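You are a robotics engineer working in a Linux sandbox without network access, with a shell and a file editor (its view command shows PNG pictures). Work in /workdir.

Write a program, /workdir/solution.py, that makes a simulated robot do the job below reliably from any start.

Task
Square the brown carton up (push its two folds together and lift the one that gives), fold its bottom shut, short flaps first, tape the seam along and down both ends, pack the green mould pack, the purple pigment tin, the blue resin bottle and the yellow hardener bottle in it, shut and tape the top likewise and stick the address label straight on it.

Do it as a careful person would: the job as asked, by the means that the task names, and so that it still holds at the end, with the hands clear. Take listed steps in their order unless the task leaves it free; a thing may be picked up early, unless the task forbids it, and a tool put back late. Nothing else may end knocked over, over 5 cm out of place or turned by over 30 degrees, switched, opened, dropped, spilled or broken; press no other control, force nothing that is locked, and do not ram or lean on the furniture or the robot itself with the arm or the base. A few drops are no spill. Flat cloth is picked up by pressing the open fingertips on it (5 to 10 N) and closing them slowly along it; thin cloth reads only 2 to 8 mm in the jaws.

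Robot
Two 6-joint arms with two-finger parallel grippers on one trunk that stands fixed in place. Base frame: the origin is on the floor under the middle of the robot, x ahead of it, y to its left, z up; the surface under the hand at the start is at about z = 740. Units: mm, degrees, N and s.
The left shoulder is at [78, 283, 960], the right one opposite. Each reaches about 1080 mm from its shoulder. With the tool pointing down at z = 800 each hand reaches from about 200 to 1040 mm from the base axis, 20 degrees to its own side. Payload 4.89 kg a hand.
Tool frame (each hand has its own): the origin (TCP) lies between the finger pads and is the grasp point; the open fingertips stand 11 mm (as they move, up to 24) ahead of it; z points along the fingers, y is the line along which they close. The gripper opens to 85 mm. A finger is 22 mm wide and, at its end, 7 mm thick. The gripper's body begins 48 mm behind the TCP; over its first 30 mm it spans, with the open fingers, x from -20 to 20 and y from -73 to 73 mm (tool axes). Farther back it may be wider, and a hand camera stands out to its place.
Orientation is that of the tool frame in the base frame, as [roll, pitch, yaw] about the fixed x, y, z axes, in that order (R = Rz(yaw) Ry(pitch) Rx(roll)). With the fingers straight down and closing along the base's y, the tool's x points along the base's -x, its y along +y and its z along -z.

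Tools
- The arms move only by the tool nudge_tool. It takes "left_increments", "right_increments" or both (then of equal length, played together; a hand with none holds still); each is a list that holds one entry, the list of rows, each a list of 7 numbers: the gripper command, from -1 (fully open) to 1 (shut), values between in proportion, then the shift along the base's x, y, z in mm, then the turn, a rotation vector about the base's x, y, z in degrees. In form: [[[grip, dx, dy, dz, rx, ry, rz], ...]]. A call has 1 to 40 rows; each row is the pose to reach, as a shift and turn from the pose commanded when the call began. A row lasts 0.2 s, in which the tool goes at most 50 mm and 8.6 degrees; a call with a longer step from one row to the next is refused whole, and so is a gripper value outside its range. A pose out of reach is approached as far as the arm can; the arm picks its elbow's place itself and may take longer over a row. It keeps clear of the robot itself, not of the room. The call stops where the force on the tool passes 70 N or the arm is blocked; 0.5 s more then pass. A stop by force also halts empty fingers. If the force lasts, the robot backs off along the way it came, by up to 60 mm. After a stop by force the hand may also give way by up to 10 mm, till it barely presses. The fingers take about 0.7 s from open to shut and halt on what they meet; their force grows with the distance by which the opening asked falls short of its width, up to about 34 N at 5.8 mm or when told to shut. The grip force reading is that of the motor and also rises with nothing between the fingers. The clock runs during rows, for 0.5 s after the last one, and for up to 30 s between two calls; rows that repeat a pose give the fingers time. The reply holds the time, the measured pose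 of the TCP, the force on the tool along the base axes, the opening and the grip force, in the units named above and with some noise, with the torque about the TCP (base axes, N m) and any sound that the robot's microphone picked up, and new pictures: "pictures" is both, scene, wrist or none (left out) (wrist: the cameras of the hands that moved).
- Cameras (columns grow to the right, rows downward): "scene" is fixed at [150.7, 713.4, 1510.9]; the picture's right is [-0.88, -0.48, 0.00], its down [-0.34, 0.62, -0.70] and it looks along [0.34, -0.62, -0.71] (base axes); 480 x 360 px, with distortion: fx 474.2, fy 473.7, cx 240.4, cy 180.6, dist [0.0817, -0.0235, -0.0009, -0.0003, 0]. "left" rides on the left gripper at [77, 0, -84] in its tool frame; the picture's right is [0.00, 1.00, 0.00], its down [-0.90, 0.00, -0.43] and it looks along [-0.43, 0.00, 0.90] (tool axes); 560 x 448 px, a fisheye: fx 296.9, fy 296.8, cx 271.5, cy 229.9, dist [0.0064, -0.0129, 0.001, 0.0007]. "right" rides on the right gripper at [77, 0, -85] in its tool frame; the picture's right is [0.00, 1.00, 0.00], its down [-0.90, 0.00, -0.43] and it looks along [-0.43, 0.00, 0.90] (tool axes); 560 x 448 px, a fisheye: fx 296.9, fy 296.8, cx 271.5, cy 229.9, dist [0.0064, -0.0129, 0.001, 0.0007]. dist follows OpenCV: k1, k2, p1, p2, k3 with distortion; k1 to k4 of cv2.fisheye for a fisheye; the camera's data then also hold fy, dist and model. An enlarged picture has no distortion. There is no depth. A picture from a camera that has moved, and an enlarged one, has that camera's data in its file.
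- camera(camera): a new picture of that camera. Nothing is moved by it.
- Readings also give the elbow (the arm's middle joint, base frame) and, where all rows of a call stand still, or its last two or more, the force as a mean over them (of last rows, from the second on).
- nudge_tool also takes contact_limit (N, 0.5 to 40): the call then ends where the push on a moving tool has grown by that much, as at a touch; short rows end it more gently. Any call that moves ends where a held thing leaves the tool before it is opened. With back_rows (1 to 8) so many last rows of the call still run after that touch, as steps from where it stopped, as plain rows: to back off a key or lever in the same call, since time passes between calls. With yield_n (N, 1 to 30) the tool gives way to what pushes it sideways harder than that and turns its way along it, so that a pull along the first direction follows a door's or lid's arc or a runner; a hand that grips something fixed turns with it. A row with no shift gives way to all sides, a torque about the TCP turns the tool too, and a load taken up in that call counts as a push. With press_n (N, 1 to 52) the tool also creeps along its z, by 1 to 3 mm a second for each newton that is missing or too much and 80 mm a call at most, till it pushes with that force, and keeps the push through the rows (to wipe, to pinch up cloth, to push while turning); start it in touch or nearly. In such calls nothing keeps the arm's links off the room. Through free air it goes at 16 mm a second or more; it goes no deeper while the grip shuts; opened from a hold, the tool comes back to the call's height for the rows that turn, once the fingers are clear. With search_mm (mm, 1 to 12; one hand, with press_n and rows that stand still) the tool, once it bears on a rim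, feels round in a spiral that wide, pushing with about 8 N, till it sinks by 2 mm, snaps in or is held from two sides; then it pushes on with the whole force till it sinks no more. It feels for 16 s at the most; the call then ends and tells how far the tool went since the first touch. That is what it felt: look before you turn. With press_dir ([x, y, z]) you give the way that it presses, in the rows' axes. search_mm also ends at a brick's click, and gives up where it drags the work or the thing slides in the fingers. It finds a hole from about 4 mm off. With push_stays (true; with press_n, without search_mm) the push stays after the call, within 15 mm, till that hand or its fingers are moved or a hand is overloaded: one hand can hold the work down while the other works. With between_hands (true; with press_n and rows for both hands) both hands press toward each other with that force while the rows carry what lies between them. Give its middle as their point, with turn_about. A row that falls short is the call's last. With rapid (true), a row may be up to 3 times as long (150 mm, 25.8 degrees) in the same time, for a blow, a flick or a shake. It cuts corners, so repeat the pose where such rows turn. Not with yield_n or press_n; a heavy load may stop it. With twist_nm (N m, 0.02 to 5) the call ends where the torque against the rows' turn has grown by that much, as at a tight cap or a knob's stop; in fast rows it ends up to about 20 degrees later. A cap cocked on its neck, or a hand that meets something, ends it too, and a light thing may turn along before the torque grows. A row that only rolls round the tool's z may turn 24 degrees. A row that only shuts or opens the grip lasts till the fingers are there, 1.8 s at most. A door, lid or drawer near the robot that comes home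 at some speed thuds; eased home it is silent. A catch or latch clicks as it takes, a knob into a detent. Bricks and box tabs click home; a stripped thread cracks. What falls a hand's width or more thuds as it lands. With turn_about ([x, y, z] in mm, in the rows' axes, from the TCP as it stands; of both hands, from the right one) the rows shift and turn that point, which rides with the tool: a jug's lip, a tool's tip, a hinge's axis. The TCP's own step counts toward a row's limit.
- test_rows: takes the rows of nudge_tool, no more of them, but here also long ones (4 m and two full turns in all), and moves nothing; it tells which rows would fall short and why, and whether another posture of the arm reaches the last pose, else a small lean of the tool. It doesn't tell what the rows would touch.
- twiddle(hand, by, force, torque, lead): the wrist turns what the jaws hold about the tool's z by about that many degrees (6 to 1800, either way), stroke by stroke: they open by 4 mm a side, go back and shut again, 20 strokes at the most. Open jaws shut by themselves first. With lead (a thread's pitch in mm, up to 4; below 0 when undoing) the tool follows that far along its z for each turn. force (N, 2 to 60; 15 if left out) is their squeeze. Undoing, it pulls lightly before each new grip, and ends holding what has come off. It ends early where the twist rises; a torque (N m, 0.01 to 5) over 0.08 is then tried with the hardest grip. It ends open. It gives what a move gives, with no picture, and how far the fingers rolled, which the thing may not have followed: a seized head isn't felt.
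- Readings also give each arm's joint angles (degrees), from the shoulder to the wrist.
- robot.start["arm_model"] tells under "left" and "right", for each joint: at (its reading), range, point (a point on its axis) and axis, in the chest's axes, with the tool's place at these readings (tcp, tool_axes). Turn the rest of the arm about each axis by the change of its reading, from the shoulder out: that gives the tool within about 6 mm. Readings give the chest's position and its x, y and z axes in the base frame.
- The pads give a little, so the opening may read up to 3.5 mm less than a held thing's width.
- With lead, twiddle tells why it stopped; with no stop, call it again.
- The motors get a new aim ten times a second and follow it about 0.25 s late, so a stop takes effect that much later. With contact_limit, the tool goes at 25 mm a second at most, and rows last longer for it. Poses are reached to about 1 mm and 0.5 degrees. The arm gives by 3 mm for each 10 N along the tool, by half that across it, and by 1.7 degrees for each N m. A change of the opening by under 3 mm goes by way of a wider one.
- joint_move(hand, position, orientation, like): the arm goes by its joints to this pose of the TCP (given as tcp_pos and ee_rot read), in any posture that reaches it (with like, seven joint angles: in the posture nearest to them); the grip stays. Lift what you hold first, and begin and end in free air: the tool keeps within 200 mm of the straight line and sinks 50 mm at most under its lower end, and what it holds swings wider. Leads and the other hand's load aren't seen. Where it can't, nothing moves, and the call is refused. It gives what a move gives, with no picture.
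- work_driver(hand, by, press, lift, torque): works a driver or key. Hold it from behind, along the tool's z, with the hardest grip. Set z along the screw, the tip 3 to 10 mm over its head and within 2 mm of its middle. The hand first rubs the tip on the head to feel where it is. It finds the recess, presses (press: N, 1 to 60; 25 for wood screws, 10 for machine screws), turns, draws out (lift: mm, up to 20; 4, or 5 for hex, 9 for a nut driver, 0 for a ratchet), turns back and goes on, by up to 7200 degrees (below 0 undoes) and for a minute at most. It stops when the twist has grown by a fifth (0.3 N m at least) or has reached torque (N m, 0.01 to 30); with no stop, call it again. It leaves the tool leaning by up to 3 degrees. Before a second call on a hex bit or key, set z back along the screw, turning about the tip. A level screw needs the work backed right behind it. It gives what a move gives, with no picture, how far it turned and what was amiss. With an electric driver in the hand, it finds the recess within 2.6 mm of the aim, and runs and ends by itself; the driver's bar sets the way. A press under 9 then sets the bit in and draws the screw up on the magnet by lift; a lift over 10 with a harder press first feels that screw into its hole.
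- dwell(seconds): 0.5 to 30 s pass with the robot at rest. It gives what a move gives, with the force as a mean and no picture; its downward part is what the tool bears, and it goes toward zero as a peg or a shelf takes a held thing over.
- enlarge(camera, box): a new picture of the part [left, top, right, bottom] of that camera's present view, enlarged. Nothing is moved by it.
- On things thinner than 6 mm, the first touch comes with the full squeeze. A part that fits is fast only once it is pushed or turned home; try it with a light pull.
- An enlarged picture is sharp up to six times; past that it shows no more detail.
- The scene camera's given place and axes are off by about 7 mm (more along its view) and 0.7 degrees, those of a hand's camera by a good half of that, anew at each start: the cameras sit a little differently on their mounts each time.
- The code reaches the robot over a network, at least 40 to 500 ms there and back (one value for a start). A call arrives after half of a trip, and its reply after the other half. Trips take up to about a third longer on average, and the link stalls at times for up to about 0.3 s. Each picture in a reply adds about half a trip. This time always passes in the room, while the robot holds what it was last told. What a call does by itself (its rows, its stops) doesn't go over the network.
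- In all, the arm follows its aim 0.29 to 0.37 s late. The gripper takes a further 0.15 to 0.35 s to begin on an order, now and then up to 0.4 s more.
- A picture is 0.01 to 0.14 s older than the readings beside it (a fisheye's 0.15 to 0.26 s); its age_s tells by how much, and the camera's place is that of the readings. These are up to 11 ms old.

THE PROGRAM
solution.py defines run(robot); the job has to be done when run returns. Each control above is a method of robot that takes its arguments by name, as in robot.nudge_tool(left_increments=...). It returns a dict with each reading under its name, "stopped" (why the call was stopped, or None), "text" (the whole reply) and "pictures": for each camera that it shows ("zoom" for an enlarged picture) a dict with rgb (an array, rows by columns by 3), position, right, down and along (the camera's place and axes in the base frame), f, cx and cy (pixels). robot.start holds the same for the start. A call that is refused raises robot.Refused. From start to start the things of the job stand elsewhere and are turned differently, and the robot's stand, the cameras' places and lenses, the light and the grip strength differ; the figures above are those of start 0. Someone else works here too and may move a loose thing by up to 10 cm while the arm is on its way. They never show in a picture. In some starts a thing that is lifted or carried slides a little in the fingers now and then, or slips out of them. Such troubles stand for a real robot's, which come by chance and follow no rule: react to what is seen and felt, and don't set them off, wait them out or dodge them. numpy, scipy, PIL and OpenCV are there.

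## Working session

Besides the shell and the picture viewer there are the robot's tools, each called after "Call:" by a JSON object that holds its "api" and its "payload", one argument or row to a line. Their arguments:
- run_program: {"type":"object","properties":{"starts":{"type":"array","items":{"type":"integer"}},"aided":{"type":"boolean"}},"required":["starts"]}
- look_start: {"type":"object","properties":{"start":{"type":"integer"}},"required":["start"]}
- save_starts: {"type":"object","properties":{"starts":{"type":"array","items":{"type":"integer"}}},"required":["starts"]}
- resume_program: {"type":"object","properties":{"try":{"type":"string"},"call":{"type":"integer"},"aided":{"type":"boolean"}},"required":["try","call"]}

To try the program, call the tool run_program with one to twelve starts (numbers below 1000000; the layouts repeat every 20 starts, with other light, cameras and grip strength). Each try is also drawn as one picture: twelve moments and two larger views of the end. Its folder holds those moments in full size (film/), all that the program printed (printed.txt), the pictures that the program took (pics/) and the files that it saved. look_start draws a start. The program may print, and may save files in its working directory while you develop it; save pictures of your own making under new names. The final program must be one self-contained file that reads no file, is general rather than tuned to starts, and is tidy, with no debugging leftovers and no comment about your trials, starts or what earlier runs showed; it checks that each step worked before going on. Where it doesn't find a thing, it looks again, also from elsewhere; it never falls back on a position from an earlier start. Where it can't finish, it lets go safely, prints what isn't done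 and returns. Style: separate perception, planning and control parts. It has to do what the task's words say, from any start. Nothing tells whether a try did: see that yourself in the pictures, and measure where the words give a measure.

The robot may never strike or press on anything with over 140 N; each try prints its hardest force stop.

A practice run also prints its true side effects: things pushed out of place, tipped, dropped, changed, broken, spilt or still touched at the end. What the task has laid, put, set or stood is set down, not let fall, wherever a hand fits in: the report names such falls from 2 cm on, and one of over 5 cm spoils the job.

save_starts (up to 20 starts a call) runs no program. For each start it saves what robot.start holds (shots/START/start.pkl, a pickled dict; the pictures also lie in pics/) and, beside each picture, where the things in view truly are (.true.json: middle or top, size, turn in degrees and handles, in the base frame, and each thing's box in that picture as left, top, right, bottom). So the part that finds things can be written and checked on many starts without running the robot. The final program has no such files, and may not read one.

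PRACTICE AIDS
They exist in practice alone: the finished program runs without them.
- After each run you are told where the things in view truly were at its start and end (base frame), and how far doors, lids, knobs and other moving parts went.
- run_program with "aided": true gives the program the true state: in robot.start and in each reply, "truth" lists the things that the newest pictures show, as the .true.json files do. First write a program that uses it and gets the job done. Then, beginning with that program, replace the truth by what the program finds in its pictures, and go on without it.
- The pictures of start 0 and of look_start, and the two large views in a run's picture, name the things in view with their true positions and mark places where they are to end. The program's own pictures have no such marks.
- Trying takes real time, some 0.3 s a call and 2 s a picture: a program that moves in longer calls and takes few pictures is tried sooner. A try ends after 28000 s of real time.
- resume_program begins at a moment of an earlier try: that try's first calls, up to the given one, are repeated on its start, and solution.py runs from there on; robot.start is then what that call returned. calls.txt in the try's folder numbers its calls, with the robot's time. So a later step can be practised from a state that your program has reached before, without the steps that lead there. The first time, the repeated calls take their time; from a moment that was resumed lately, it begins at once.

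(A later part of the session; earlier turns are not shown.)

```bash
cd /workdir; sed -n 1,330p eyes.py
```

```text
from base import *

# ================================================================ perception: pictures


COLOURS = {  # log red/green and log blue/green against the table's wood, their spread, log brightness from and to
    "green": (-0.51, -0.02, 0.11, -0.9, 1), "purple": (0.15, 0.82, 0.17, -1.2, 1), "blue": (-0.56, 0.62, 0.17, -1, 1),
    "yellow": (0.03, -0.85, 0.25, -0.9, 1), "red": (0.68, 0.16, 0.2, -0.8, 1), "orange": (0.19, -0.38, 0.13, -1, 1),
    "white": (-0.16, 0.22, 0.08, 0.25, 2), "dark": (-0.2, 0.27, 0.1, -2, -0.1), "mat": (0.06, 0.38, 0.08, -0.6, 1),
    "cap": (-0.16, 0.22, 0.14, -0.5, 2), "wood": (0.0, -0.01, 0.07, -0.9, 1), "card": (0.02, -0.06, 0.04, -0.9, 1)}


def remembered(method):
    @functools.wraps(method)
    def recall(self, key):
        store = vars(self).setdefault("results", {})
        if (method, key) not in store:
            store[method, key] = method(self, key)
        return store[method, key]
    return recall


class Image:
    """Colours and edges of an image whose `project` maps points to pixels."""

    def logs(self):
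        return np.log((self.rgb + 4.0) / (self.wood + 4)).astype(np.float32)

    @remembered
    def colour(self, name):
        """How well each pixel shows a colour, from 0 to 1."""
        red, blue, spread, darkest, brightest = COLOURS[name]
        logs = cv2.GaussianBlur(self.logs, (0, 0), 0.7)
        off = ((logs[..., 0] - logs[..., 1] - red) ** 2 + (logs[..., 2] - logs[..., 1] - blue) ** 2) / spread ** 2
        bright = logs.max(-1)
        return (self.open / (1 + off ** 2) * np.clip(np.minimum(bright - darkest, brightest - bright) * 6, 0, 1)).astype(np.float32)

    @remembered
    def tint(self, name):
        """As `colour`, but the strong colours also count in deep shade."""
        hue, logs = vec(*COLOURS[name][:2]), cv2.GaussianBlur(self.logs, (0, 0), 0.7)
        if norm(hue) < 0.4:
            return self.colour(name)
        along, across = np.moveaxis((logs[..., ::2] - logs[..., 1:2]) @ np.array([hue, hue[::-1] * (1, -1)]).T / dot(hue, hue), -1, 0)
        return (np.clip((along - 0.42) / 0.3, 0, 1) * np.clip(3 - 6 * np.abs(across) / np.maximum(along, 0.7), 0, 1)).astype(np.float32)

    @remembered
    def edges(self, blur):
        """Edge strength from 0 to 1, as a vector at twice the edge's angle."""
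        logs = cv2.GaussianBlur(self.logs, (0, 0), 0.9)
        across, down = (cv2.Sobel(logs, cv2.CV_32F, *order, scale=1 / 8) for order in ((1, 0), (0, 1)))
        field = np.dstack([dot(across, across) - dot(down, down), 2 * dot(across, down)])
        size = norm(field)[..., None] + 1e-9
        field = field / size * (np.sqrt(size) / (np.sqrt(size) + 0.04)) * self.open[..., None]
        return cv2.GaussianBlur(field.astype(np.float32), (0, 0), blur) * np.float32(np.sqrt(max(1, blur / 1.5)))


class Mosaic(Image):
    """The bench from straight above at one height: the median of all pictures."""

    def __init__(self, pictures, z, step=2.0):
        self.grid, self.step, self.wood = plane_grid(*BENCH, step, z), step, vec(120, 100, 75)
        layers = []
        for picture in pictures:
            pixels = picture.project(self.grid)
            layers.append(np.where(sample(picture.open, pixels)[..., None] > 0.99, sample(picture.logs, pixels), np.inf))
        count = np.isfinite(layers).sum(0)
        self.open = (count[..., 0] > 0).astype(np.float32)
        bright = np.array(layers)[..., 1:2]
        with np.errstate(invalid="ignore"):
            parts = np.concatenate([bright, np.nan_to_num(layers - bright, nan=np.inf)], -1)
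        middle = np.nan_to_num(np.take_along_axis(np.sort(parts, 0), count[None, ..., :1] // 2 % len(layers), 0)[0], posinf=0)
        self.logs = (middle[..., :1] + middle[..., 1:]).astype(np.float32)

    def project(self, points):
        return (points[..., 1::-1] - self.grid[0, 0, 1::-1]) / self.step


class Picture(Image):
    """A picture of a hand's camera, with its geometry."""

    def __init__(self, hand, data, mount, wood):
        self.hand, self.rgb = hand, np.ascontiguousarray(data["rgb"])
        self.given = Frame(data["position"], turn(rotvec(np.column_stack([data["right"], data["down"], data["along"]]))))
        self.frame = self.given @ mount
        self.focal, self.middle = vec(data["f"], data.get("fy", data["f"])), vec(data["cx"], data["cy"])
        self.dist = data["dist"]
        self.open = np.ones(self.rgb.shape[:2], np.float32)
        self.wood = wood

    def stretch(self, angle):
        return 1 + angle ** 2 * np.polyval(self.dist[::-1], angle ** 2)

    def project(self, points):
        local = (points - self.frame.p) @ self.frame.R
        off = np.hypot(local[..., 0], local[..., 1]) + 1e-9
        angle = np.minimum(np.arctan2(off, local[..., 2]), 1.5)
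        return self.middle + self.focal * local[..., :2] * (angle * self.stretch(angle) / off)[..., None]

    def sights(self, pixels):
        """Directions of pixels in the camera's own axes."""
        flat = (pixels - self.middle) / self.focal
        angle = off = norm(flat) + 1e-9
        for _ in range(5):
            angle = off / self.stretch(angle)
        return np.concatenate([flat * (np.sin(angle) / off)[..., None], np.cos(angle)[..., None]], -1)

    def at_height(self, pixels, z):
        rays = self.sights(pixels) @ self.frame.R.T
        return self.frame.p + rays * ((z - self.frame.p[2]) / rays[..., 2:])

    def hide(self, balls):
        """Marks what the robot's own parts cover, and the dark rim of the lens."""
        rows, columns = self.open.shape
        rays = self.sights(np.stack(np.meshgrid(np.arange(2, columns, 4), np.arange(2, rows, 4)), -1))
        local = (balls[:, :3] - self.frame.p) @ self.frame.R
        near = norm(local) > balls[:, 3] + 8
        limit = np.sqrt(1 - ((balls[near, 3] + 3) / norm(local[near])) ** 2)
        covered = (rays @ unit(local[near]).T > limit).any(-1) | (rays[..., 2] < cos(58))
        self.open = cv2.resize((~covered).astype(np.float32), (columns, rows), interpolation=cv2.INTER_NEAREST)


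def sample(image, pixels):
    """Values of an image at any array of pixels, zero outside it."""
    flat = pixels.reshape(-1, 2).astype(np.float32)
    padded = np.resize(flat, (len(flat) // 512 + 1, 512, 2))
    values = cv2.remap(image, padded, None, cv2.INTER_LINEAR)
    return values.reshape(-1, *image.shape[2:])[:len(flat)].reshape(*pixels.shape[:-1], *image.shape[2:])


def plane_grid(x_range, y_range, step, z=TABLE):
    return np.stack(np.broadcast_arrays(np.arange(*x_range, step)[:, None], np.arange(*y_range, step)[None], z), -1).astype(float)


BENCH = (150, 1100), (-620, 620)


def calibrate(pictures):
    """How each camera really sits on its mount, from features seen in several pictures."""
    grid, sift, found = plane_grid(*BENCH, 1.25), cv2.SIFT_create(1200, contrastThreshold=0.02), []
    for picture in pictures:
        pixels = picture.project(grid)
        grey = cv2.cvtColor(picture.rgb, cv2.COLOR_RGB2GRAY)
        view = sample(cv2.convertScaleAbs(grey, alpha=110 / np.median(grey)), pixels)
        mask = cv2.erode((sample(picture.open, pixels) > 0.99).astype(np.uint8), np.ones((15, 15)))
        keys, codes = sift.detectAndCompute(view, mask)
        places = sample(grid.astype(np.float32), np.array([key.pt for key in keys]) - 0.25)
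        found.append((picture.sights(picture.project(places)), codes, places))
    pairs = []
    for i, j in zip(*np.triu_indices(len(pictures), 1)):
        (sights_i, codes_i, places_i), (sights_j, codes_j, places_j) = found[i], found[j]
        matches = [(m.queryIdx, m.trainIdx) for m, n in cv2.BFMatcher().knnMatch(codes_i, codes_j, k=2) if m.distance < 0.7 * n.distance]
        matches = np.array([(a, b) for a, b in matches if norm(places_i[a] - places_j[b]) < 120]).reshape(-1, 2).astype(int)
        if len(matches) > 5 and norm(pictures[i].given.p - pictures[j].given.p) > 60:
            pairs.append((pictures[i], pictures[j], sights_i[matches[:, 0]], sights_j[matches[:, 1]]))

    def mounts(values):
        return {hand: Frame(part[:3], turn(part[3:] / 10)) for hand, part in zip(HANDS, values.reshape(2, 6))}

    def misses(values):
        mount, errors = mounts(values), [values / 10]
        for one, other, sights_a, sights_b in pairs:
            a, b = one.given @ mount[one.hand], other.given @ mount[other.hand]
            rays_a, rays_b, base = sights_a @ a.R.T, sights_b @ b.R.T, unit(b.p - a.p)
            normal_a, normal_b = np.cross(base, rays_a), np.cross(base, rays_b)
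            errors.append(300 * dot(normal_a, rays_b) / np.hypot(norm(normal_a), norm(normal_b)))
        return np.concatenate(errors)

    values = np.zeros(12)
    for scale in (3.0, 1.0, 0.3):
        values = least_squares(misses, values, loss="cauchy", f_scale=scale, max_nfev=20).x
    return mounts(values)


def wood_colour(pictures):
    """The colour of the table's wood in one camera, for its white balance."""
    grid = plane_grid((300, 800), (-200, 350), 6.0)
    logs = np.log(np.vstack([sample(p.rgb, p.project(grid))[sample(p.open, p.project(grid)) > 0.99] for p in pictures]) + 1.0)
    logs = logs[(np.abs(logs[:, 0] - logs[:, 2] - 0.55) < 0.35) & (np.diff(logs) < 0).all(1)]
    return np.exp(np.median(logs - logs[:, 1:2], 0) + np.median(logs[:, 1]))


# ================================================================ perception: matching


def match_colours(pictures, marks, window, yaws, step, base=TABLE):
    """Scores a thing's marks (colour, height, points, weight) all over a window. Returns scores, places and yaws."""
    margin = int(max(norm(points).max() for _, _, points, _ in marks) / step) + 1
    ranges = [(low - margin * step, high + margin * step) for low, high in window]
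    layers = {}
    for height in {height for _, height, _, _ in marks}:
        grid = plane_grid(*ranges, step, base + height)
        pixels = [picture.project(grid) for picture in pictures]
        seen = sum(sample(picture.open, at) for picture, at in zip(pictures, pixels))
        for colour in {colour for colour, at, _, _ in marks if at == height}:
            layers[colour, height] = sum(sample(p.colour(colour), at) for p, at in zip(pictures, pixels)) / (seen + 0.03 * len(pictures))
    places = grid[margin:-margin, margin:-margin, :2]
    scores = np.zeros((len(yaws), *places.shape[:2]), np.float32)
    for score, yaw in zip(scores, yaws):
        for colour, height, points, weight in marks:
            for i, j in np.rint(points @ rz(yaw)[:2].T / step).astype(int) + margin:
                score += weight / len(points) * layers[colour, height][i:i + len(score), j:j + score.shape[1]]
    return scores.max(0), places, np.asarray(yaws)[scores.argmax(0)]


def spot(pictures, marks, window, yaws, step=4.0, base=TABLE, allowed=None):
    """The best match of a thing's marks, and its score."""
    scores, places, turns = match_colours(pictures, marks, window, yaws, step, base)
    if allowed is not None:
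        scores = np.where(allowed(places), scores, -1)
    best = np.unravel_index(scores.argmax(), scores.shape)
    fine = turns[best] + np.arange(-4, 4.1, 1) * (len(yaws) > 1)
    scores, places, turns = match_colours(pictures, marks, around(places[best], 2 * step), np.unique(fine), 1.0, base)
    scores = cv2.GaussianBlur(scores, (0, 0), 1.0)
    best = np.unravel_index(scores.argmax(), scores.shape)
    return on_table(*places[best], turns[best], base), float(scores[best])


def around(place, reach):
    return [(middle - reach, middle + reach) for middle in place[:2]]


def line(start, end, gap=8.0):
    """Points along an edge, each with the edge's direction."""
    start, end = vec(*start), vec(*end)
    count = max(2, int(norm(end - start) / gap))
    return np.array([(start + (end - start) * (k + 0.5) / count, unit(end - start)) for k in range(count)])


def outline(corners, gap=8.0):
    return np.vstack([line(a, b, gap) for a, b in zip(corners, np.roll(corners, -1, 0))])


def circle(radius, z, x=0, y=0, count=20):
    angles = np.arange(count) * 360 / count
    return np.stack([vec(x, y, z) + radius * level(angles), level(angles + 90)], 1)


def rectangle(x_range, y_range, z, gap=8.0):
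    return outline([(x_range[i], y_range[j], z) for i, j in ((0, 0), (0, 1), (1, 1), (1, 0))], gap)


def edge_strength(image, points, directions, blur):
    """How strongly an image shows an edge at each point, along its direction."""
    pixels = image.project(points)
    way = unit(image.project(points + directions) - pixels)
    field = sample(image.edges(blur), pixels)
    return field[..., 0] * (way[..., 1] ** 2 - way[..., 0] ** 2) - field[..., 1] * 2 * way[..., 0] * way[..., 1]


def match_edges(views, pose, moves, blur):
    """Mean edge strength for shifts and turns (x, y, yaw) of a pose in its own plane. A view is an image and its edges."""
    total, count = 0, 0
    c, s = cos(moves[:, 2:]), sin(moves[:, 2:])
    for image, edges in views:
        x, y, z = np.moveaxis(edges, -1, 0).reshape(3, 1, -1)
        turned = np.stack([c * x - s * y, s * x + c * y, z + 0 * c], -1).reshape(len(moves), len(edges), 2, 3)
        points = pose @ (turned[:, :, 0] + (moves * (1, 1, 0))[:, None])
        total, count = total + edge_strength(image, points, turned[:, :, 1] @ pose.R.T, blur).sum(1), count + len(edges)
    return total / max(count, 1)


def lattice(reach, step, turn_reach, turn_step):
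    shifts, turns = (np.arange(-int(r / s), int(r / s) + 1) * s for r, s in ((reach, step), (turn_reach, turn_step)))
    return np.stack(np.meshgrid(shifts, shifts, turns), -1).reshape(-1, 3)


def align(views, pose, reach, turn_reach=0.0):
    """Shifts and turns a pose until its edges lie on those in the pictures. Returns it with its score."""
    radius = max(norm(edges[:, 0, :2]).max(initial=10) for _, edges in views)
    step = np.clip(reach / 6, 1, 6)
    while True:
        turn_step = np.degrees(step / radius) * 1.3
        moves = lattice(reach, step, turn_reach, turn_step)
        scores = np.concatenate([match_edges(views, pose, part, max(0.7, round(step * 0.6, 1))) for part in np.array_split(moves, len(moves) // 3000 + 1)])
        pose = pose @ on_table(*moves[scores.argmax()], 0)
        if step < 0.4:
            return pose, float(scores.max())
        reach, step, turn_reach = 1.51 * step, step / 2, 1.51 * turn_step * (turn_reach > 0)


def contour(pixels, count=36):
    """Evenly spaced pixels round the convex hull of some."""
    hull = cv2.convexHull(pixels.astype(np.float32))[:, 0]
    hull = np.vstack([hull, hull[:1]])
    marks = np.concatenate([[0], np.cumsum(norm(np.diff(hull, axis=0)))])
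    return np.stack([np.interp(np.linspace(0, marks[-1], count, endpoint=False), marks, axis) for axis in hull.T], -1)


def match_silhouettes(pictures, parts, pose, shifts, depths):
    """For shifts of a pose, how much more of their colours its convex parts (colour, points, weight) show inside their outlines than outside."""
    scores = np.zeros(len(shifts))
    for colour, points, weight in parts:
        points, total, count = pose @ points, 0, 8.0
        for picture in pictures:
            rim, middle = contour(picture.project(points)), points.mean(0)
            slides = (picture.project(middle + shifts) - picture.project(middle))[:, None, None]
            inner, outer = (rim + sign * vec(*depths)[:, None, None] * (rim - rim.mean(0)) + slides for sign in (-1, 1))
            shown = sample(picture.open, inner) * sample(picture.open, outer)
            contrast = shown * (sample(picture.tint(colour), inner) - sample(picture.tint(colour), outer))
            total, count = total + contrast.mean(1).sum(1), count + shown.mean(1).sum(1)
        scores += weight * total / count
    return scores


def fit_silhouettes(pictures, parts, poses, reach, step, depths):
    """The best of some poses, each shifted by up to `reach`, and its score."""
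    shifts = lattice(reach, step, 0, 1)
    scores = np.array([match_silhouettes(pictures, parts, pose, shifts, depths) for pose in poses])
    pose, shift = np.unravel_index(scores.argmax(), scores.shape)
    return poses[pose] + shifts[shift], float(scores.max())


class Cameras:
    """Turns replies into pictures, with what was learnt about each hand's camera."""

    def __init__(self):
        self.mounts, self.wood = {hand: Frame() for hand in HANDS}, {hand: vec(120, 100, 75) for hand in HANDS}

    def pictures(self, reply, loads=None):
        parts = np.vstack([Sweep(hand, [tool_pose(reply, hand)], min(reply[hand + "_opening"], 85), (loads or {}).get(hand)).balls[0] for hand in HANDS])
        pictures = [Picture(hand, reply["pictures"][hand], self.mounts[hand], self.wood[hand]) for hand in HANDS if hand in reply["pictures"]]
        for picture in pictures:
            picture.hide(parts)
        return pictures

    def learn(self, replies):
        """Calibrates from replies that show the bench, and returns their pictures."""
        pictures = [picture for reply in replies for picture in self.pictures(reply)]
```

```bash
cd /workdir; sed -n 330,620p eyes.py
```

```text
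        pictures = [picture for reply in replies for picture in self.pictures(reply)]
        self.mounts = calibrate(pictures)
        self.wood = {hand: wood_colour([picture for picture in pictures if picture.hand == hand]) for hand in HANDS}
        return [picture for reply in replies for picture in self.pictures(reply)]


# ================================================================ perception: the things on the bench


def item_marks(item):
    body, half = item.height - 1.6 * item.cap, item.width / 2
    if item.cap:
        return [(item.colour, body - 8, ring(half - 5), 0.4), (item.colour, 15, ring(half / 2), 0.3), (item.colour, body / 2, ring(half + 7), -0.3),
                ("white", item.height, ring(item.cap - 4), 0.4), ("white", item.height, ring(item.cap + 5), -0.3)]
    inner, outer = (rectangle((-r, r), (-r, r), 0, 12)[:, 0] if item.square else ring(r) for r in (half - 4, half + 5))
    return [(item.colour, body - 2, inner, 0.6), (item.colour, body / 2, ring(half / 2), 0.4), (item.colour, body - 2, outer, -0.5)]


def item_parts(item):
    half = item.width / 2
    if item.square:
        return [(item.colour, item.block(Frame()).corners(), 1.0)]
    body = [(half, 0), (half, item.height - 28), (item.cap, item.height - 19)] if item.cap else [(half, 0), (half, item.height)]
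    parts = [(item.colour, body, 0.7), ("cap", [(item.cap, item.height - 15), (item.cap, item.height)], 0.3)] if item.cap else [(item.colour, body, 1.0)]
    return [(colour, np.vstack([ring(radius, count=20) + z * Z for radius, z in profile]), weight) for colour, profile, weight in parts]


def fit_item(pictures, item, feet):
    """The pose near one of some rough ones in which an item's outline fits best, and its score."""
    parts = item_parts(item)
    foot, score = fit_silhouettes(pictures, parts, feet, 21, 3, (0.15, 0.4))
    for step in (1.5, 0.5):
        middle, turns = item.middle(foot), np.arange(-3, 4) * 1.7 * step if len(feet) > 1 else [0]
        feet = [Frame(middle, rz(yaw)) @ (foot - middle) for yaw in turns]
        foot, score = fit_silhouettes(pictures, parts, feet, 3 * step, step, (0.05, 0.12, 0.3))
    return foot, score


def fit_standing(pictures, item, place, base):
    half = item.width / 2
    foot, score = fit_item(pictures, item, [on_table(*place[:2], yaw, base) for yaw in range(0, 90 if item.square else 1, 10)])
    edges = rectangle((-half, half), (-half, half), item.height, 6) if item.square else circle(item.cap or half, item.height)
    return align([(picture, edges) for picture in pictures], foot, 2, 2 * item.square)[0], score


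def fit_lying(pictures, item, place, base):
    return fit_item(pictures, item, [item.lying(*place[:2], yaw, base) for yaw in range(0, 360 if item.cap else 180, 12)])


def find_item(pictures, item, window, base=TABLE, allowed=None):
    """The foot of an item that stands upright, or None."""
    rough, score = spot(pictures, item_marks(item), window, np.arange(0, 90, 7.5) if item.square else [0.0], base=base, allowed=allowed)
    return fit_standing(pictures, item, rough.p, base)[0] if score > 0.38 else None


ITEM_SEEN = 0.2  # the least score of an item's outline


def refind_item(pictures, item, foot):
    """An item that rests about as it is known to, or None."""
    fit, base = (fit_standing, foot.p[2]) if stands(foot) else (fit_lying, foot.p[2] - item.width / 2)
    found, score = fit(pictures, item, item.middle(foot), base)
    return found if score > ITEM_SEEN else None


def find_fallen(pictures, item, window, floors):
    """An item that stands or lies anywhere in a window, or None. `floors` gives the heights on which it may rest at a point."""
    marks, places = [(item.colour, 28, np.vstack([ring(7), ring(15)]), 1.0), (item.colour, 28, ring(62, count=20), -1.0)], []
    for _ in range(2):
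        places.append(spot(pictures, marks, window, [0.0], 5.0, allowed=lambda grid: np.all([norm(grid - other[:2]) > 45 for other in places], 0))[0].p)
    fits = [(foot, score + 0.03 * stands(foot) - 0.001 * (base - floors(place)[0]))
            for place in places for base in floors(place) for foot, score in (fit(pictures, item, place, base) for fit in (fit_standing, fit_lying))]
    foot, score = max(fits, key=lambda fit: fit[1])
    return foot if score > ITEM_SEEN + 0.05 else None


GUN_MARKS = [("red", 53, ring(26, *ROLL[:2]), 0.3), ("orange", 53, ring(46, *ROLL[:2]), 0.3), ("red", 53, ring(46, *ROLL[:2]), -0.3),
             ("red", 40, patch(range(-145, -35, 12), (-24, -12)), 0.4), ("red", 40, patch(range(-145, -35, 12), (-37, 1)), -0.3)]
GUN_EDGES = np.vstack([circle(38, 53, *ROLL[:2], 28), circle(54.5, 53, *ROLL[:2], 28),
                       line((-145, -29, 40), (-35, -29, 40), 5), line((-145, -7, 40), (-35, -7, 40), 5)])


def find_gun(pictures, window, yaws=np.arange(0, 360, 6)):
    gun, score = spot(pictures, GUN_MARKS, window, yaws, 5.0)
    return align([(picture, GUN_EDGES) for picture in pictures], gun, 4, 3)[0] + GUN_HEIGHT * Z if score > 0.42 else None


LABEL_MARKS = [("white", LABEL_HEIGHT, np.vstack([patch(range(-45, 50, 10), (-23, 23)), patch((-46, 46), (-12, 0, 12))]), 0.7),
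               ("white", LABEL_HEIGHT, np.vstack([patch(range(-45, 50, 10), (-33, 33)), patch((-57, 58), (-12, 0, 12))]), -0.7),
               ("dark", 10, patch(range(25, 140, 20), (-25, 0, 25)), 0.3)]
LABEL_EDGES = rectangle((-50, 50), (-27, 27), LABEL_HEIGHT - 0.5, 6)


def find_label(pictures, window, yaws=np.arange(0, 360, 6)):
    label, score = spot(pictures, LABEL_MARKS, window, yaws)
    return align([(picture, LABEL_EDGES) for picture in pictures], label, 4, 4)[0] if score > 0.5 else None


LEAFLET_MARKS = [("white", 8, patch((12,), range(-200, 201, 20)), 0.6), ("white", 8, patch((-8,), range(-200, 201, 20)), -0.6),
                 ("white", 8, patch((10, 20), (-202, 202)), 0.2), ("white", 8, patch((5, 12), (-222, 222)), -0.2),
                 ("white", 140, patch((102,), range(-200, 201, 20)), 0.2)]


def find_leaflets(pictures):
    """The leaflets that lean on the wall."""
    found = []
    for _ in range(2):
        def apart(places):
            return np.all([norm(places - other.p[:2]) > 400 for other in found], 0)

        leaflet, score = spot(pictures, LEAFLET_MARKS, BENCH, np.arange(-60, 61, 3), 6.0, allowed=apart)
        found += [leaflet] * (score > 0.65)
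    return found


FLAT_EDGES = np.vstack([line((s * x0, y0, z), (s * x1, y1, z), gap) for s in (1, -1) for x0, y0, x1, y1, z, gap in (
    (112, 155, 112, 30, 9, 10), (116, 25, 116, -158, 10, 10), (47, 155, 47, 30, 9, 14), (51, 25, 51, -158, 10, 14),
    (53, 30, 110, 30, 11, 4), (53, 26, 110, 26, 11, 4), (0, 157, 110, 156, 7, 10), (0, -163, 50, -163, 7, 10), (53, -159, 114, -159, 7, 10))])
FLAT_MARKS = [("card", 9, patch((-100, -75, -25, 25, 75, 100), (-145, -100, -50, 0, 55, 100, 145)), 1.0),
              ("card", 9, np.vstack([patch((-128, 128), range(-150, 151, 30)), patch(range(-100, 101, 25), (-175, 170))]), -0.7)]


def find_flat(pictures, window):
    rough, score = spot(pictures, FLAT_MARKS, window, np.arange(0, 180, 5), 6.0)
    views = [(picture, FLAT_EDGES) for picture in pictures]
    return max((align(views, rough.turned(half), 15, 6) for half in (0, 180)), key=lambda found: found[1])[0] if score > 0.55 else None


class Clutter:
    """The other things on the craft mat, as one low obstacle."""

    top = TABLE + 66

    def __init__(self, pictures, known):
        self.view = Mosaic(pictures, TABLE + 2)
        mat = ndimage.binary_opening(self.view.colour("mat") > 0.4, iterations=4)
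        parts, count = ndimage.label(mat)
        mat &= (np.bincount(parts.ravel()) > 1200)[parts]
        self.mat = self.view.grid[mat]
        inside = np.zeros(mat.shape, np.uint8)
        if mat.any():
            cv2.fillConvexPoly(inside, cv2.convexHull(np.argwhere(mat)[:, ::-1].astype(np.int32)), 1)
        taken = inside.astype(bool) & (self.view.colour("mat") < 0.3) & (self.view.colour("wood") * ~ndimage.binary_erosion(inside, iterations=8) < 0.5)
        for block in known:
            taken &= block.distance(self.view.grid * (1, 1, 0) + block.frame.p[2] * Z) > 6
        taken = ndimage.binary_opening(taken, iterations=5)
        self.free = (ndimage.distance_transform_edt(~taken) * self.view.step - 2 if taken.any() else np.full(mat.shape, 500)).astype(np.float32)

    def distance(self, points):
        pixels = np.clip(self.view.project(points), 0, np.array(self.free.shape[::-1]) - 1)
        aside, above = sample(self.free, pixels), points[..., 2] - self.top
        return np.hypot(np.maximum(aside, 0), np.maximum(above, 0)) + np.minimum(np.maximum(aside, above), 0)


def find_bench(pictures):
    """Everything on the bench, and the names of what was not found."""
    flat, gun, label, leaflets = find_flat(pictures, BENCH), find_gun(pictures, BENCH), find_label(pictures, BENCH), find_leaflets(pictures)

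    def before_leaflets(places):
        return np.all([(places - leaflet.p[:2]) @ leaflet.R[:2, 0] < 10 + 500 * (np.abs((places - leaflet.p[:2]) @ leaflet.R[:2, 1]) > 215)
                       for leaflet in leaflets], 0)

    goods = {item: find_item(pictures, item, BENCH, allowed=before_leaflets) for item in GOODS}
    named = {"carton": flat, "tape gun": gun, "label": label, **{item.name: foot for item, foot in goods.items()}}
    missing = [name for name, pose in named.items() if pose is None]
    if missing:
        return None, missing
    known = [flat_block(flat), *gun_blocks(gun), *feeder_blocks(label), *(item.block(foot) for item, foot in goods.items())]
    clutter = Clutter(pictures, known)
    footprints = [*(block.corners() for block in known), *(leaflet @ patch((0,), (-210, 210)) for leaflet in leaflets), clutter.mat]
    fixed = [clutter, *feeder_blocks(label), *(block for leaflet in leaflets for block in leaflet_blocks(leaflet))]
    return Bench(fixed, ConvexHull(np.vstack(footprints)[:, :2]).equations, flat, gun, label, goods), []


# ================================================================ perception: the carton and what the hands hold


CARTON_SEEN = 0.12  # the least score of a carton's edges


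def in_sight(picture, points, blocks):
    """Which points a picture shows, with some blocks in the way."""
    shown = sample(picture.open, picture.project(points)) > 0.99
    for block in blocks:
        eye, rays = block.frame.inverse() @ picture.frame.p, (points - picture.frame.p) @ block.frame.R + 1e-9
        cuts = (np.array([-block.half, block.half])[:, None] - eye) / rays
        enter, leave = cuts.min(0).max(-1), cuts.max(0).min(-1)
        shown &= (enter > leave) | ((1 - enter) * norm(rays) < 2.5)
    return shown


def panel_views(pictures, carton, panels, frame=Frame()):
    """The edges of some of the carton's panels that each picture shows, in a frame."""
    edges = []
    for panel in panels:
        x, y, z = panel.half
        for face in (-x, x):
            edges.append(outline(panel.frame @ [(face, -y, -z), (face, y, -z), (face, y, z), (face, -y, z)], 12))
    edges, blocks = np.vstack(edges), carton.panels()
    local = (edges - [frame.p, (0, 0, 0)]) @ frame.R
    return [(picture, local[in_sight(picture, edges[:, 0], blocks)]) for picture in pictures]


def panel_score(pictures, carton, panels, blur):
    return match_edges(panel_views(pictures, carton, panels), Frame(), np.zeros((1, 3)), blur)[0]


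def place_carton(pictures, carton, reach, turn_reach):
    """Shifts and turns the carton on the table to fit the pictures. Returns it with its score."""
    level_frame = Frame(carton.frame.p)
    found, score = align(panel_views(pictures, carton, carton.panels(), level_frame), level_frame, reach, turn_reach)
    return carton.changed(frame=found @ level_frame.inverse() @ carton.frame), score


def best_value(score, middle, reach):
    """The angle near a guess with the highest score(angle, blur)."""
    for step, blur in ((4.0, 1.5), (1.0, 0.7)):
        middle = best_of(middle + np.arange(-reach, reach + 0.1, step), lambda angle: score(angle, blur))[0]
        reach = step
    return middle


def find_skew(pictures, carton):
    """The lying carton, with how far its walls lean."""
    def leaning_by(skew):
        return carton.changed(skew=skew, frame=carton.frame + (carton.wall(under).p - carton.changed(skew=skew).wall(under).p))

    under = min((1, 3), key=lambda k: carton.wall(k).p[2])
    carton = max((place_carton(pictures, leaning_by(skew), 36, 9) for skew in range(-24, 25, 6)), key=lambda fit: fit[1])[0]
    return max((place_carton(pictures, leaning_by(carton.skew + more), 6, 2) for more in range(-4, 5)), key=lambda fit: fit[1])


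def find_flaps(pictures, carton, walls, reach=32):
    """The carton with the measured angles of some of its upper flaps."""
    for wall in walls:
        def bent(angle):
            return carton.changed(upper=np.where(np.arange(4) == wall, angle, carton.upper))

        carton = bent(best_value(lambda angle, blur: panel_score(pictures, bent(angle), [bent(angle).flap(wall)], blur), carton.upper[wall], reach))
    return carton


def taped_share(pictures, carton, start, end, normal):
    """The share of a line on the carton along which it is more orange than at both sides."""
    points = line(start, end, 4)[:, 0]
    lanes = [carton.frame @ (points + y * Y) for y in (-10, 10, -48, 48)]
    tints = np.full((len(pictures), len(points)), np.nan)
    for tint, picture in zip(tints, pictures):
        shown = np.all([in_sight(picture, lane, carton.panels()) for lane in lanes], 0)
        shown &= unit(picture.frame.p - lanes[0]) @ carton.frame.R @ normal > cos(76)
        warmth = [sample(picture.logs, picture.project(lane)) @ vec(1, 0, -1) for lane in lanes]
        tint[shown] = (np.min(warmth[:2], 0) - np.max(warmth[2:], 0))[shown]
    seen = np.isfinite(tints).any(0)
    return (np.nanmax(tints[:, seen], 0) > 0.15).mean() if seen.mean() > 0.5 else None


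def find_tape(pictures, carton):
    """The taped shares of the seam and of its two ends; None for one that no picture shows."""
    lines = [((-90, 0, TOP + 2), (90, 0, TOP + 2), Z)] + [((s * END, 0, TOP - 8), (s * END, 0, TOP - 42), s * X) for s in (1, -1)]
    return [taped_share(pictures, carton, *ends) for ends in lines]


def find_grip(picture, tool):
    """The tool's pose in the gun's frame, from the rim of the roll's hub in the hand's own camera; None if it shows no hub."""
    def grip(values):
        return Frame(USUAL_GRIP.p + values[:3], ry(values[3]) @ USUAL_GRIP.R)

    def misses(values):
        eye = grip(values) @ tool.inverse() @ picture.frame
        rays = sights @ eye.R.T
        points = eye.p + rays * ((HUB_FACE - eye.p[2]) / rays[:, 2:])
        return np.append(norm((points - ROLL)[:, :2]) - HUB_RADIUS, values * (0.02, 1.5, 0.05, 0.02))

    logs = cv2.GaussianBlur(picture.logs, (0, 0), 1.0)
    red = ndimage.binary_opening((logs[..., 0] - logs[..., 1] > 0.3) & (logs[..., 2] > logs[..., 1] - 0.1), iterations=3)
    blobs = cv2.findContours(red.astype(np.uint8), cv2.RETR_EXTERNAL, cv2.CHAIN_APPROX_NONE)[0]
    blobs = [blob[:, 0] for blob in blobs if cv2.contourArea(blob) > 5000 and blob[:, 0, 1].min() < picture.middle[1] - 100]
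    if not blobs:
        return None
    rim = max(blobs, key=len)
    sights = picture.sights(rim[rim[:, 1] > 4].astype(float))
    fit = least_squares(misses, np.zeros(4), loss="soft_l1", f_scale=0.3)
    return grip(fit.x) if np.median(np.abs(fit.fun)) < 0.6 else None


def find_stuck_label(pictures, place):
    """The label on the carton near its intended place, or None."""
    marks = [(colour, 0, points, weight) for colour, _, points, weight in LABEL_MARKS[:2]]
    label, score = spot(pictures, marks, around(place.p, 50), place.yaw + np.arange(-40, 41, 5), base=place.p[2])
    return align([(picture, LABEL_EDGES * (1, 1, 0)) for picture in pictures], label, 4, 4)[0] if score > 0.3 else None
```

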